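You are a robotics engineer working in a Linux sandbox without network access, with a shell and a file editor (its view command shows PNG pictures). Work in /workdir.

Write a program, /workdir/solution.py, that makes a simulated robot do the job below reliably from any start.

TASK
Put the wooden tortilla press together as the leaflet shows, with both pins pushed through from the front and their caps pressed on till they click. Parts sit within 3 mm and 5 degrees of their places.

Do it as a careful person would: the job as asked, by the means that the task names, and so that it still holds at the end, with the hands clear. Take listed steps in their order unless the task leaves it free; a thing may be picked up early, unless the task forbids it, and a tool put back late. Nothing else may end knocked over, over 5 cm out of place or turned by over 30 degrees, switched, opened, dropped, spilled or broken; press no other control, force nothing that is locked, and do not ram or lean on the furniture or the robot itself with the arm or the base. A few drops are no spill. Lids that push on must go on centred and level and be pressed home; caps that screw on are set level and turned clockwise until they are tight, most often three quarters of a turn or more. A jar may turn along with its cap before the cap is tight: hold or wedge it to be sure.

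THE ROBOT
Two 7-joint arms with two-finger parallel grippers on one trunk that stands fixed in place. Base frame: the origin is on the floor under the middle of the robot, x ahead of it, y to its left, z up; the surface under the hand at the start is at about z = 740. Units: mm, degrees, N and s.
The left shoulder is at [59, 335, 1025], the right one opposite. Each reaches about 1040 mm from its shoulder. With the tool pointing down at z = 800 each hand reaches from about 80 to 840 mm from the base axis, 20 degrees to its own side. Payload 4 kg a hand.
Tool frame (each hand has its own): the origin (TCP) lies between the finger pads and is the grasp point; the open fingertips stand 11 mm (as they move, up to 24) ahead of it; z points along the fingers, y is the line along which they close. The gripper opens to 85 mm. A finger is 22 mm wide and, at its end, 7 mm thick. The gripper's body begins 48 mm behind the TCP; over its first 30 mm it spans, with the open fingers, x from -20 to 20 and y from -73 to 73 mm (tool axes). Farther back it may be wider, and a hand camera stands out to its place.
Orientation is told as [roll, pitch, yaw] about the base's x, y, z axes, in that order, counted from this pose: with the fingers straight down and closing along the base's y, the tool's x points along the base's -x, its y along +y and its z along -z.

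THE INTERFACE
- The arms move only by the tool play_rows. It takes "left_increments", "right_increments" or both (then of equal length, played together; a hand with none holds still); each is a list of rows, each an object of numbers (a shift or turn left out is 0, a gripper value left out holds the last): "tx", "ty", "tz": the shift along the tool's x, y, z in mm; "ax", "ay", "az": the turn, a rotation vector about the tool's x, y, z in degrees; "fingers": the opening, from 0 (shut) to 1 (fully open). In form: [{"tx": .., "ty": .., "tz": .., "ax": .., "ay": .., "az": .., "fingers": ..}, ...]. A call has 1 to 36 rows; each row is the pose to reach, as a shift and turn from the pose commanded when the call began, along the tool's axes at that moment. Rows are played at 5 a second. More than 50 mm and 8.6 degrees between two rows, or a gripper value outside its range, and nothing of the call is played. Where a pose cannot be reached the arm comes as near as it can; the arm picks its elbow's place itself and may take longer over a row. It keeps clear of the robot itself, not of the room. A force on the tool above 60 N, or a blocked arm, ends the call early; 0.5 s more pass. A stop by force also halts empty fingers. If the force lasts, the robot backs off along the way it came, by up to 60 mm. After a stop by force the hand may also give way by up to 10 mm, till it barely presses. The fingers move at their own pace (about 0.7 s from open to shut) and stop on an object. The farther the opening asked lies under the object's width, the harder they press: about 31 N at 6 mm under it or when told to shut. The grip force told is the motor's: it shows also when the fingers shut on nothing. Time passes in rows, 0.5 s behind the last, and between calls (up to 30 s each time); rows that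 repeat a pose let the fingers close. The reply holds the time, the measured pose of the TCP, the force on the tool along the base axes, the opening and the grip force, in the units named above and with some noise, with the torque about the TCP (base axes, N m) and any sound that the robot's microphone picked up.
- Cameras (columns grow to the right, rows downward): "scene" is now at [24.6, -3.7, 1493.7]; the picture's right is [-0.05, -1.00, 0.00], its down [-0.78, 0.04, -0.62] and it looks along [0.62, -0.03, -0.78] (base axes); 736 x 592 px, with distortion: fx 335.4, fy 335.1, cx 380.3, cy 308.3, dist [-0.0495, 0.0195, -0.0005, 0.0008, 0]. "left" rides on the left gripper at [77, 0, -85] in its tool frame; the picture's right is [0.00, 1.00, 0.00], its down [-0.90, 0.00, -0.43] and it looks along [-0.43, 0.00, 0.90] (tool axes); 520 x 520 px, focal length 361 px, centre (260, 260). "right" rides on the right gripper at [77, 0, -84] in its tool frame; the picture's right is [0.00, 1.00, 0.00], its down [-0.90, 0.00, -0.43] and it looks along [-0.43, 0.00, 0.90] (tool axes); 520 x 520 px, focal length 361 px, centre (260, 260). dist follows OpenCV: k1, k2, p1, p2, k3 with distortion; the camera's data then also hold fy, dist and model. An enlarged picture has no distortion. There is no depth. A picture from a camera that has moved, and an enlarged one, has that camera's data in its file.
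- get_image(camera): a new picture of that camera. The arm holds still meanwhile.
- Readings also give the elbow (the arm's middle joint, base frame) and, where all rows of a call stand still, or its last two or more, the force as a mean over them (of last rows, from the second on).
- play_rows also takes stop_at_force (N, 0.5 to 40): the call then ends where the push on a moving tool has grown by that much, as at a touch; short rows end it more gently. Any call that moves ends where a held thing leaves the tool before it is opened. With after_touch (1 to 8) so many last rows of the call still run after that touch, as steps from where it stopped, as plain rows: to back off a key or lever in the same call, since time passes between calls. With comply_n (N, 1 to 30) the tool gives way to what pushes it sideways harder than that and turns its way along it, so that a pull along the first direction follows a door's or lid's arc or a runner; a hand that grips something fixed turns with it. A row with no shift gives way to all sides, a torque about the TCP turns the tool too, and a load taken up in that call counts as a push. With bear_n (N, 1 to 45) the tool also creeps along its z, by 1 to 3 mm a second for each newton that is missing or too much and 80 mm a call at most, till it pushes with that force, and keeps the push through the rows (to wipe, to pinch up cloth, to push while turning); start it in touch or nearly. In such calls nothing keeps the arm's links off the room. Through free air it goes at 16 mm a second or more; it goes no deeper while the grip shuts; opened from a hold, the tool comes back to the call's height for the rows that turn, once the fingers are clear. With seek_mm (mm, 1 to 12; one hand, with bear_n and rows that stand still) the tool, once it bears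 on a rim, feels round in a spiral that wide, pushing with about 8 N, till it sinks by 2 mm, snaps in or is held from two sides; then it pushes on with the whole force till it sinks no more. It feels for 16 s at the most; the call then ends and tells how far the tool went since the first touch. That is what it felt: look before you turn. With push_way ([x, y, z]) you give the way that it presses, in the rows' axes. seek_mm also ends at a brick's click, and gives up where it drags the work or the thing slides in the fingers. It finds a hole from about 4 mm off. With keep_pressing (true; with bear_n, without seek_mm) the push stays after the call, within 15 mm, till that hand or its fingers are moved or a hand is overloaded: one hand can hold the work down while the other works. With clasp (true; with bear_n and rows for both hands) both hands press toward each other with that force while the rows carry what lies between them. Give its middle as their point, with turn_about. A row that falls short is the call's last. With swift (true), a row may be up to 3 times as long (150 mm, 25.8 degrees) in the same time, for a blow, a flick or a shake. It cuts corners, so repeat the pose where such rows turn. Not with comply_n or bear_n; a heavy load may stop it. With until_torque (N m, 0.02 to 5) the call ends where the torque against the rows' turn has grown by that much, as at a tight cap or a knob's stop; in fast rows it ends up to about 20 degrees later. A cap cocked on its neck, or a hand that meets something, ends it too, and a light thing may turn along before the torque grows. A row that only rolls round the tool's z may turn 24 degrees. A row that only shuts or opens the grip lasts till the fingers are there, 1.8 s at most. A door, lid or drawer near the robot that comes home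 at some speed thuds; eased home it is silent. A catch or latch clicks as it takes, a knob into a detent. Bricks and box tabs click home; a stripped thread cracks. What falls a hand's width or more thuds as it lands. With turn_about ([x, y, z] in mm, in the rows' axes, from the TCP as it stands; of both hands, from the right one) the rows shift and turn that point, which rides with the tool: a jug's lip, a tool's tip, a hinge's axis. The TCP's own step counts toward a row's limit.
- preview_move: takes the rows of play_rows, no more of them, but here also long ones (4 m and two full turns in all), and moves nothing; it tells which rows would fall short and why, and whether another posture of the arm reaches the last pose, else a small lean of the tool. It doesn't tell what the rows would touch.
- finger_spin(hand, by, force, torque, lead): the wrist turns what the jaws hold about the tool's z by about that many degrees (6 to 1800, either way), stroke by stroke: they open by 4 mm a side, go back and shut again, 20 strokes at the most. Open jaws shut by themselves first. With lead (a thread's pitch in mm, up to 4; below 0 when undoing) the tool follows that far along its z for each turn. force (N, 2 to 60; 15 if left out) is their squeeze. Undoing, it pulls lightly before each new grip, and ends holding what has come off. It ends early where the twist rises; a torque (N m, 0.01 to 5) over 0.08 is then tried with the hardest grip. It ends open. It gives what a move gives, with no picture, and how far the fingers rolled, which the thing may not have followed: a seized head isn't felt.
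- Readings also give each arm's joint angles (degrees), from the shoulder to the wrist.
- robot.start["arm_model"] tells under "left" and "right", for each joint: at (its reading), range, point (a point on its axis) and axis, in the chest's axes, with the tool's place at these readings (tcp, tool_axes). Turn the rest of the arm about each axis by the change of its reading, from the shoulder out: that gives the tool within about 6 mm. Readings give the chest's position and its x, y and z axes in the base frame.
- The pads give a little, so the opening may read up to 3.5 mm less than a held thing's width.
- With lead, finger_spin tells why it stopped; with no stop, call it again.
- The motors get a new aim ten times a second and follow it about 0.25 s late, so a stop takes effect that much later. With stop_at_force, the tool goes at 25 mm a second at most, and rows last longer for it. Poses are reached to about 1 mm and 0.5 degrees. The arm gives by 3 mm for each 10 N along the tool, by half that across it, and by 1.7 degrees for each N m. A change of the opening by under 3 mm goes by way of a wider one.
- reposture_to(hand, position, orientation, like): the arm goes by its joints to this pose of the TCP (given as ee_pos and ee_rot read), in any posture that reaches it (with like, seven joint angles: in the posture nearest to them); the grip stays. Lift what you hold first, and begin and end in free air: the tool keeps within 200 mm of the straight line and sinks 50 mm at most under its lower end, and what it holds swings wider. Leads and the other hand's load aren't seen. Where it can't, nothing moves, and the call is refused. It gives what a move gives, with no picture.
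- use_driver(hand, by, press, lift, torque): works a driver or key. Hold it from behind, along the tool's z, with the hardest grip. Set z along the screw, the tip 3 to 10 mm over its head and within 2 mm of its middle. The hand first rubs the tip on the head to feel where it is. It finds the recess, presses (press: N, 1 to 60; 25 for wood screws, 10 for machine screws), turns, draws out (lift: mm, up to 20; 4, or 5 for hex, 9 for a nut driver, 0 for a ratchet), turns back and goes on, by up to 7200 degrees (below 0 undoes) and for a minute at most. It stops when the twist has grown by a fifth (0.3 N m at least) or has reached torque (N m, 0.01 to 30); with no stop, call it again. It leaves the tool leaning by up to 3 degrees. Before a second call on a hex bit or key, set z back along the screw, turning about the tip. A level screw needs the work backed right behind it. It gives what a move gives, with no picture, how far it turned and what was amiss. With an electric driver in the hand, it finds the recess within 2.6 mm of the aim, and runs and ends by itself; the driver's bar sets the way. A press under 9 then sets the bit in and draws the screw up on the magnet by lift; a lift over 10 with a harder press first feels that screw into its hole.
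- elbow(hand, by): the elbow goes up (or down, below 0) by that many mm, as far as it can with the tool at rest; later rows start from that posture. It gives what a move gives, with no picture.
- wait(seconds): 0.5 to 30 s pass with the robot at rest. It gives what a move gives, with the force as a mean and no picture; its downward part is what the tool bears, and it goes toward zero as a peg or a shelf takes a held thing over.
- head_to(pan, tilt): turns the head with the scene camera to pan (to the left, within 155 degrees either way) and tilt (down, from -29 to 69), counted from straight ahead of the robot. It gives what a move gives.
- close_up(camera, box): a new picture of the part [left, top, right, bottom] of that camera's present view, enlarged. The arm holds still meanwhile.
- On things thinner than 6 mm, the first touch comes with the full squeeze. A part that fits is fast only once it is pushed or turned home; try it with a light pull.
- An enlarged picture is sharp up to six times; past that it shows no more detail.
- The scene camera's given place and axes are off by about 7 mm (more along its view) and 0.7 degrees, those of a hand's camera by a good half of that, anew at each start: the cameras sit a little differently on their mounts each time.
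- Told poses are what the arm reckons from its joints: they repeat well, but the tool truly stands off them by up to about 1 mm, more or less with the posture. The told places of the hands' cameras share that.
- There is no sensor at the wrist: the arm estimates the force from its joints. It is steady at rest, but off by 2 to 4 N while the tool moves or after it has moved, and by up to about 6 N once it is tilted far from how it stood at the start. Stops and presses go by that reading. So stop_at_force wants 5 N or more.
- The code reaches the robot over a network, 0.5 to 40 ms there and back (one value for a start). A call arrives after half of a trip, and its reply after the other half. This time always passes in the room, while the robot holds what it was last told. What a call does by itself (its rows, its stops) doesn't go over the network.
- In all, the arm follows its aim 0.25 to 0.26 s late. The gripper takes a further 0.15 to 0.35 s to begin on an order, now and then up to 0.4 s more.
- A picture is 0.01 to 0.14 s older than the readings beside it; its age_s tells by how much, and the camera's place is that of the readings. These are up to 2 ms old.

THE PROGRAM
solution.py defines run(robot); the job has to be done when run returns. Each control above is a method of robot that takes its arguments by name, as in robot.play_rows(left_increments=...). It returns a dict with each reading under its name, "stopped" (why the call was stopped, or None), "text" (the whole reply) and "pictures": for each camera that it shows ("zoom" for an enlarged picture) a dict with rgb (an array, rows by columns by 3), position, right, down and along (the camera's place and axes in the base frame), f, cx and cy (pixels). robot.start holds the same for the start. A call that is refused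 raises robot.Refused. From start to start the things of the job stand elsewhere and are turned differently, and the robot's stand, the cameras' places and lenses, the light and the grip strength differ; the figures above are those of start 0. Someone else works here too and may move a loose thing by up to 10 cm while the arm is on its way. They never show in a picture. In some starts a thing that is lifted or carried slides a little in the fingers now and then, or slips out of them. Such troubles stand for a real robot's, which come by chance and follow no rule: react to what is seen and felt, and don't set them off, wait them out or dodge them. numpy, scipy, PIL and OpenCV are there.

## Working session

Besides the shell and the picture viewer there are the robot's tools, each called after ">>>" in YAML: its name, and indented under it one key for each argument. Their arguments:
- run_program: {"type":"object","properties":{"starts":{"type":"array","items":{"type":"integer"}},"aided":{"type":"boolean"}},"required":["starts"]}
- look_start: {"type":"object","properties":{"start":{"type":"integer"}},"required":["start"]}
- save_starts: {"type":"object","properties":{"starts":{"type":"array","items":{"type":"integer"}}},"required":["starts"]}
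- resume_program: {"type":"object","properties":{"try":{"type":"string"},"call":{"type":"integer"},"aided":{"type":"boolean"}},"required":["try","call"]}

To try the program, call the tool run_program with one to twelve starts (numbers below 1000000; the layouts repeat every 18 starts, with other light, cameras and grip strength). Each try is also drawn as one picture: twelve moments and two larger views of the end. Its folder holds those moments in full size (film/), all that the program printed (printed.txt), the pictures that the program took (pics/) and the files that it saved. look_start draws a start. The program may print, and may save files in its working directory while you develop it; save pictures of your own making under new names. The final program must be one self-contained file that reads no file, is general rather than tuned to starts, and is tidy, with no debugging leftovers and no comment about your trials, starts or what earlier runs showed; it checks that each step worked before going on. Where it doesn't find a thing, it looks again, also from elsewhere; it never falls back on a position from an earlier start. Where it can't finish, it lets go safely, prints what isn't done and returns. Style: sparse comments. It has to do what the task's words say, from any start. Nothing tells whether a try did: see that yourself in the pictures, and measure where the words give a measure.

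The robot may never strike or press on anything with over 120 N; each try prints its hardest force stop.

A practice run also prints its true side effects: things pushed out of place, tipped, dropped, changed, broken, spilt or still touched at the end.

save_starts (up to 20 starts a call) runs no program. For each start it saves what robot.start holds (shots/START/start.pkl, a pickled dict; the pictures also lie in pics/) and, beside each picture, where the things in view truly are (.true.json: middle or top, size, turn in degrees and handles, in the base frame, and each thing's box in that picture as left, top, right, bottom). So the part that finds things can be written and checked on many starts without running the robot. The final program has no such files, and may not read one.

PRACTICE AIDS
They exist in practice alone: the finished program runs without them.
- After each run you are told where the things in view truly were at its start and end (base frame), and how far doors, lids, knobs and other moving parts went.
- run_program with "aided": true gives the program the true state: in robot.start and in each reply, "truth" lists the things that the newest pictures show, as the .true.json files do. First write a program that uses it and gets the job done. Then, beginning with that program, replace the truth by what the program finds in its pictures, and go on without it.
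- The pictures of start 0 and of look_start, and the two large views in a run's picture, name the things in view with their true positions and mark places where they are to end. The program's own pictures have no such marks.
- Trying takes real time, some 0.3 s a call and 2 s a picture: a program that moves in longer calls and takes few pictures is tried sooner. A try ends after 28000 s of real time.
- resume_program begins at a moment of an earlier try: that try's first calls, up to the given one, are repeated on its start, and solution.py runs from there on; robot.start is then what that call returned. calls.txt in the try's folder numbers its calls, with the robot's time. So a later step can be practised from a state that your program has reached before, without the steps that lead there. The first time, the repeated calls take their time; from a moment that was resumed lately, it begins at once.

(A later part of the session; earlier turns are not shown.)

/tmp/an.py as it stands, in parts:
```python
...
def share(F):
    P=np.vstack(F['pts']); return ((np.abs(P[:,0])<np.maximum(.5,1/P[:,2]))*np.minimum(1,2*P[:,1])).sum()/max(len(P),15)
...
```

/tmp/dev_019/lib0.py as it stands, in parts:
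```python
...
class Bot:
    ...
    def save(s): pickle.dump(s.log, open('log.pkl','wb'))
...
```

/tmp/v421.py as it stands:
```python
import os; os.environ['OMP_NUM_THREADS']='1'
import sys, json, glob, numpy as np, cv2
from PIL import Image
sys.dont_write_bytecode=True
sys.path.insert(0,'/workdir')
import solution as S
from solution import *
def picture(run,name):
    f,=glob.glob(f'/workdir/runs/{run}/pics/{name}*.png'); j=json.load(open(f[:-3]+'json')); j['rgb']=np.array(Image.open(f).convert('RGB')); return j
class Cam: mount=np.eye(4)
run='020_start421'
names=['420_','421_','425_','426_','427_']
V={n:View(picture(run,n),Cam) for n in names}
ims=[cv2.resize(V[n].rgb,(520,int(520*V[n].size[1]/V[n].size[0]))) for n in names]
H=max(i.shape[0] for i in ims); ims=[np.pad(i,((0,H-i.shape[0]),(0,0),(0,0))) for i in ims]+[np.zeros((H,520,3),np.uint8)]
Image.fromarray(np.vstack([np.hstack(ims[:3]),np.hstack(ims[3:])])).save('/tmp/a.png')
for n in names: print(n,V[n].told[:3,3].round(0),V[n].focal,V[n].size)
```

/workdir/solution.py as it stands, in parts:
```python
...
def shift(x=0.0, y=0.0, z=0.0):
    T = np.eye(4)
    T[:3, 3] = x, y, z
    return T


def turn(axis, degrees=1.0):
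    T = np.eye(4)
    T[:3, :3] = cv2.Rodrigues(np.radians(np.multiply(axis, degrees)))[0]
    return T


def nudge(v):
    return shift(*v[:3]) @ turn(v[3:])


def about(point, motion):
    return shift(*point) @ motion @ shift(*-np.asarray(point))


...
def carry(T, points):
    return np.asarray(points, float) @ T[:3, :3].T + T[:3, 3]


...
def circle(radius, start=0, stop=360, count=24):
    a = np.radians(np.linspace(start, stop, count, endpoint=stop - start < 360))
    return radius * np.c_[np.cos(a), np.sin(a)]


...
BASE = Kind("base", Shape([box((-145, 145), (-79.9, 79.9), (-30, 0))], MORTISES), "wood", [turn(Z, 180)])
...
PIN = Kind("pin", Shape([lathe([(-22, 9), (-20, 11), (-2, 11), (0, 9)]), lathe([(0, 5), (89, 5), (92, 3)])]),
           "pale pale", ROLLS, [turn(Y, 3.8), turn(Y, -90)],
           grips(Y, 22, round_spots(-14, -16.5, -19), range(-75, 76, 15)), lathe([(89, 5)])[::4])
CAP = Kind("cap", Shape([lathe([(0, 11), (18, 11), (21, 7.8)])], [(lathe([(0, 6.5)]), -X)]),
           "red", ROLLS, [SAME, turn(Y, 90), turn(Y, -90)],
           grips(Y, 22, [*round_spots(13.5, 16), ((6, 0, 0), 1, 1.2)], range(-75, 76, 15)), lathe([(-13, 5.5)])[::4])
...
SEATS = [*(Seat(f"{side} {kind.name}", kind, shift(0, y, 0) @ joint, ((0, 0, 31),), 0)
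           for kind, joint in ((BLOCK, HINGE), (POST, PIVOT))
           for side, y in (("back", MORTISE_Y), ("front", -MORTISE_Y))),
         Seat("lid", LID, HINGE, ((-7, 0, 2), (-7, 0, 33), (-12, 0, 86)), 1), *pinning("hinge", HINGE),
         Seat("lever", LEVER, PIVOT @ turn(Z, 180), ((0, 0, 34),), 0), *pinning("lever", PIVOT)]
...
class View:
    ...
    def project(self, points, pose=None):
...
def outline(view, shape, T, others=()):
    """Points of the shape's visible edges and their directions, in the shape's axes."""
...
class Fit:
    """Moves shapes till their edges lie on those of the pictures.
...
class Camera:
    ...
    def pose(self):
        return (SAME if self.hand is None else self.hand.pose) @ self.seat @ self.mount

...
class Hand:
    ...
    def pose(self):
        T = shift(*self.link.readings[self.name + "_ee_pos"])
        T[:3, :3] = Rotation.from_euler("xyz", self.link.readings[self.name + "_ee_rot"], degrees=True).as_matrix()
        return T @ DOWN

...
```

View /tmp/a.png

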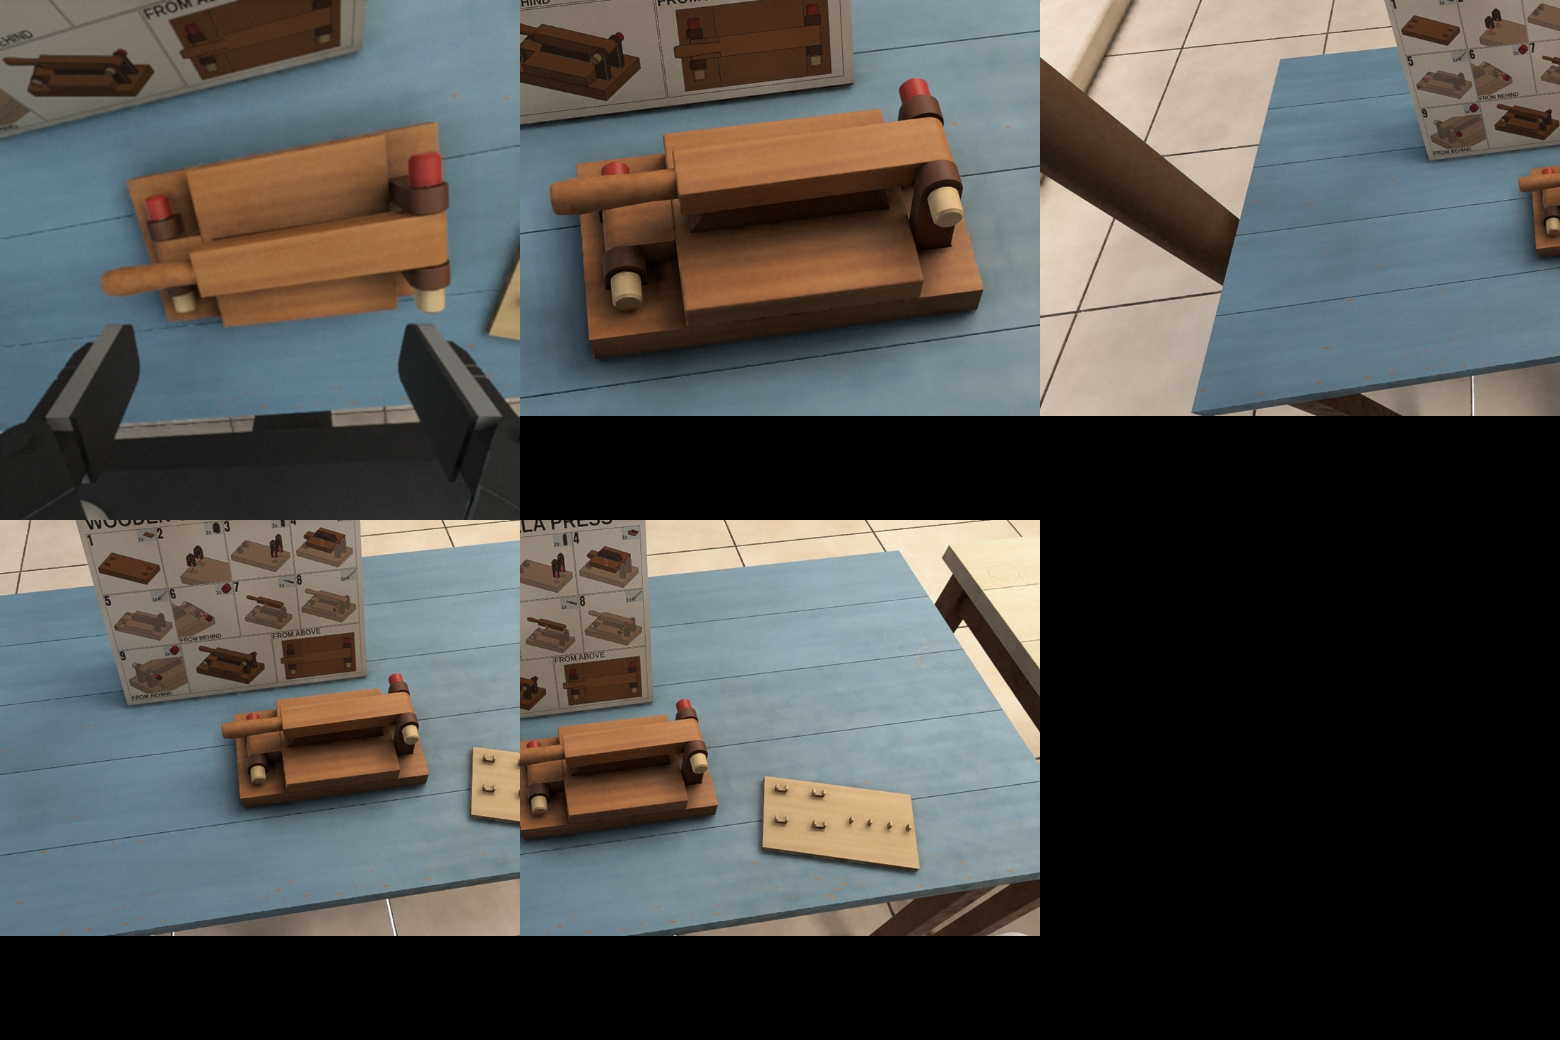

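```bash
cd /workdir/dev; export PYTHONPATH=$PYTHONPATH:.:/tmp; cat >> /tmp/v421.py <<'E'
views=[V['420_'],V['421_']]
B0=shift(496,-85,770)@turn(Z,-90.7)
seats=SEATS
def run_fit(base_yaw,pin_off):
    B0=shift(496,-85,770)@turn(Z,base_yaw)
    starts=[(shift(0,pin_off,0)@s.pose if s.kind in (PIN,CAP) else s.pose) for s in seats]
    def cams(x,e): return [v.told@nudge(k) for v,k in zip(views,e)]
    def lay0(x):
        x=x.reshape(-1,6); bodies=[(BASE.shape,B0)]+[(s.kind.shape,B0@T) for s,T in zip(seats,starts)]
        return [(c,bodies) for c in cams(x,x)]
    f0=Fit(views,lay0,np.hstack([[8,8,8,1,1,1]]*2),[],14.0); c0=[v.pose.copy() for v in views]
    def locs(x): return [about(carry(T,s.kind.shape.middle),nudge(v))@T for s,T,v in zip(seats,starts,x.reshape(-1,6)[2:])]
    def lay(x):
        bodies=[(BASE.shape,B0)]+[(s.kind.shape,B0@T) for s,T in zip(seats,locs(x))]
        return [(c@nudge(e),bodies) for c,e in zip(c0,x.reshape(-1,6))]
    f=Fit(views,lay,np.hstack([[4,4,4,.5,.5,.5]]*2+[[3,3,1,1,1,2]]*len(seats)),[],4.0)
    print('yaw',base_yaw,'pin start',pin_off,'quality',round(f.quality,2))
    for s,T,sh in zip(seats,locs(f.x),f.share[1:]):
        d=carry(T,s.kind.shape.middle)-carry(s.pose,s.kind.shape.middle)
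        print(f'  {s.name:18s} {d.round(1)} |{np.linalg.norm(d):.1f}| share {sh:.2f}')
    return f,lay(f.x)[0][1]
for off in (0,3):
    f,bodies=run_fit(-90.7,off)
out=[]
for v in views:
    k=900/v.size[0]; im=cv2.resize(v.rgb,None,fx=k,fy=k,interpolation=cv2.INTER_CUBIC)
    for j,(sh,T) in enumerate(bodies):
        p,_=outline(v,sh,T,bodies[:j]+bodies[j+1:])
        for a,b in v.project(carry(T,p)): cv2.circle(im,(int(((a+.5)*k-.5)*16),int(((b+.5)*k-.5)*16)),18,(0,255,0),-1,cv2.LINE_AA,4)
    out.append(im[:720])
Image.fromarray(np.hstack(out)).save('/tmp/a.png')
E
python3 /tmp/v421.py | tail -24; md5sum /workdir/solution.py /workdir/runs/020_start421/solution.py
```

```text
426_ [  15.  -11. 1483.] [765.8 765.8] [736 589]
427_ [  14.  -11. 1483.] [802.6 802.6] [736 589]
yaw -90.7 pin start 0 quality 0.83
  back hinge block   [-0.2  0.2 -0. ] |0.3| share 0.60
  front hinge block  [-0.2  0.4 -0.1] |0.5| share 0.87
  back lever post    [0.5 1.6 0.1] |1.7| share 0.68
  front lever post   [0.7 1.6 0.1] |1.8| share 0.78
  lid                [-0.3 -0.4  0.2] |0.6| share 0.84
  hinge pin          [ 0.  -0.1 -0.1] |0.1| share 0.84
  hinge cap          [-0.   1.2 -0. ] |1.2| share 0.78
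  lever              [0.9 0.5 0.2] |1.1| share 0.76
  lever pin          [0.4 1.6 0.1] |1.7| share 0.98
  lever cap          [0.6 2.5 0.2] |2.6| share 0.82
yaw -90.7 pin start 3 quality 0.83
  back hinge block   [-0.2  0.1  0. ] |0.2| share 0.66
  front hinge block  [-0.2  0.5 -0.1] |0.6| share 0.87
  back lever post    [0.5 1.7 0.1] |1.8| share 0.68
  front lever post   [0.7 1.8 0.1] |1.9| share 0.79
  lid                [-0.3 -0.3  0.1] |0.5| share 0.84
  hinge pin          [-0.1  0.4 -0.3] |0.5| share 0.93
  hinge cap          [ 0.   1.4 -0.1] |1.4| share 0.76
  lever              [0.9 0.6 0.2] |1.1| share 0.76
  lever pin          [ 0.5  1.9 -0.1] |2.0| share 0.98
  lever cap          [0.6 2.8 0.3] |2.9| share 0.82
231dfd355dc8116410d91b769677f42f  /workdir/solution.py
231dfd355dc8116410d91b769677f42f  /workdir/runs/020_start421/solution.py
```

View /tmp/a.png

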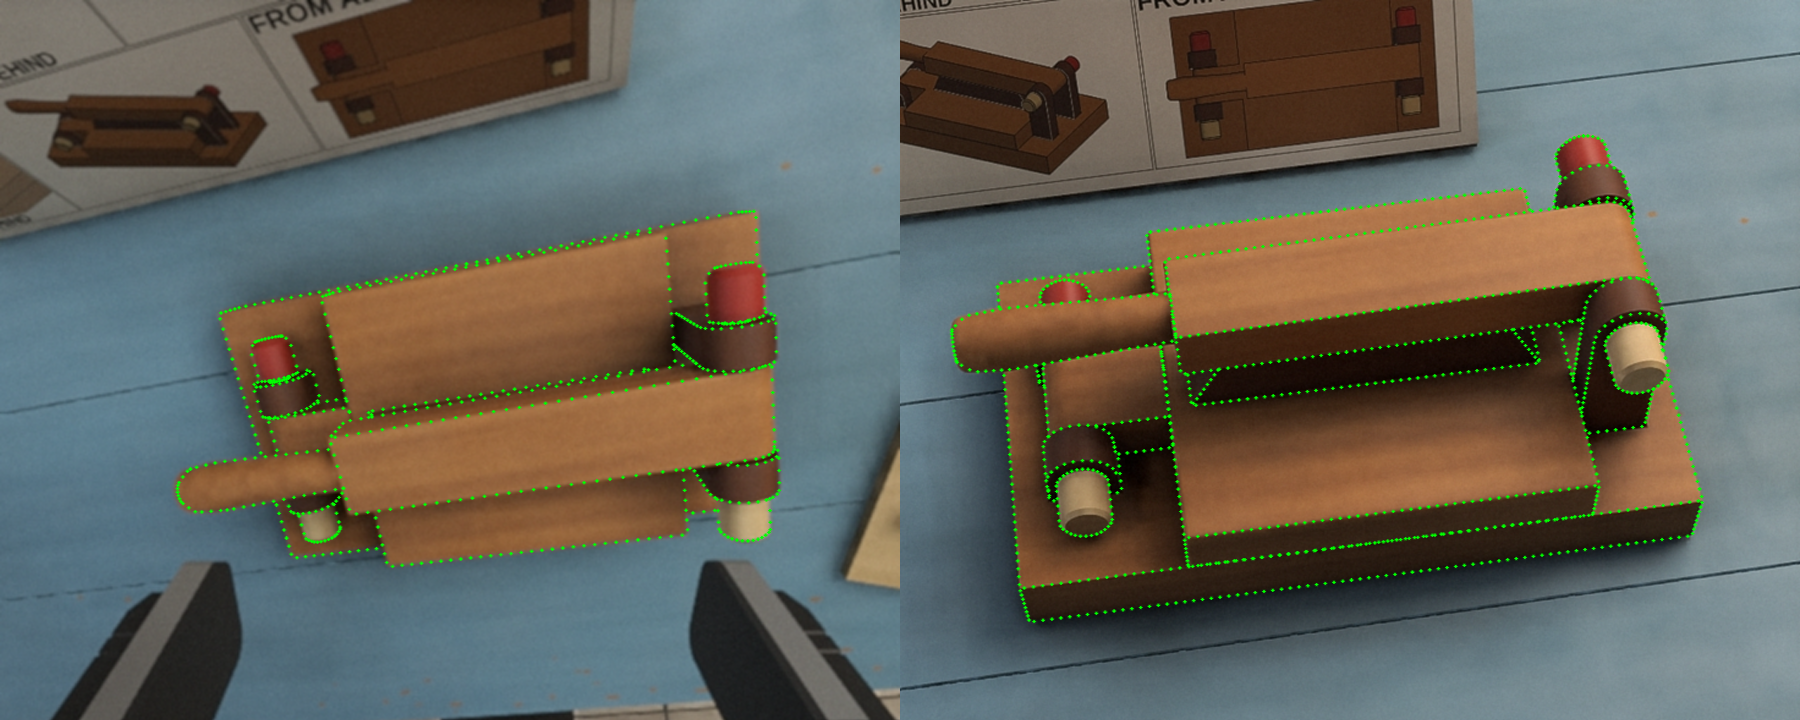

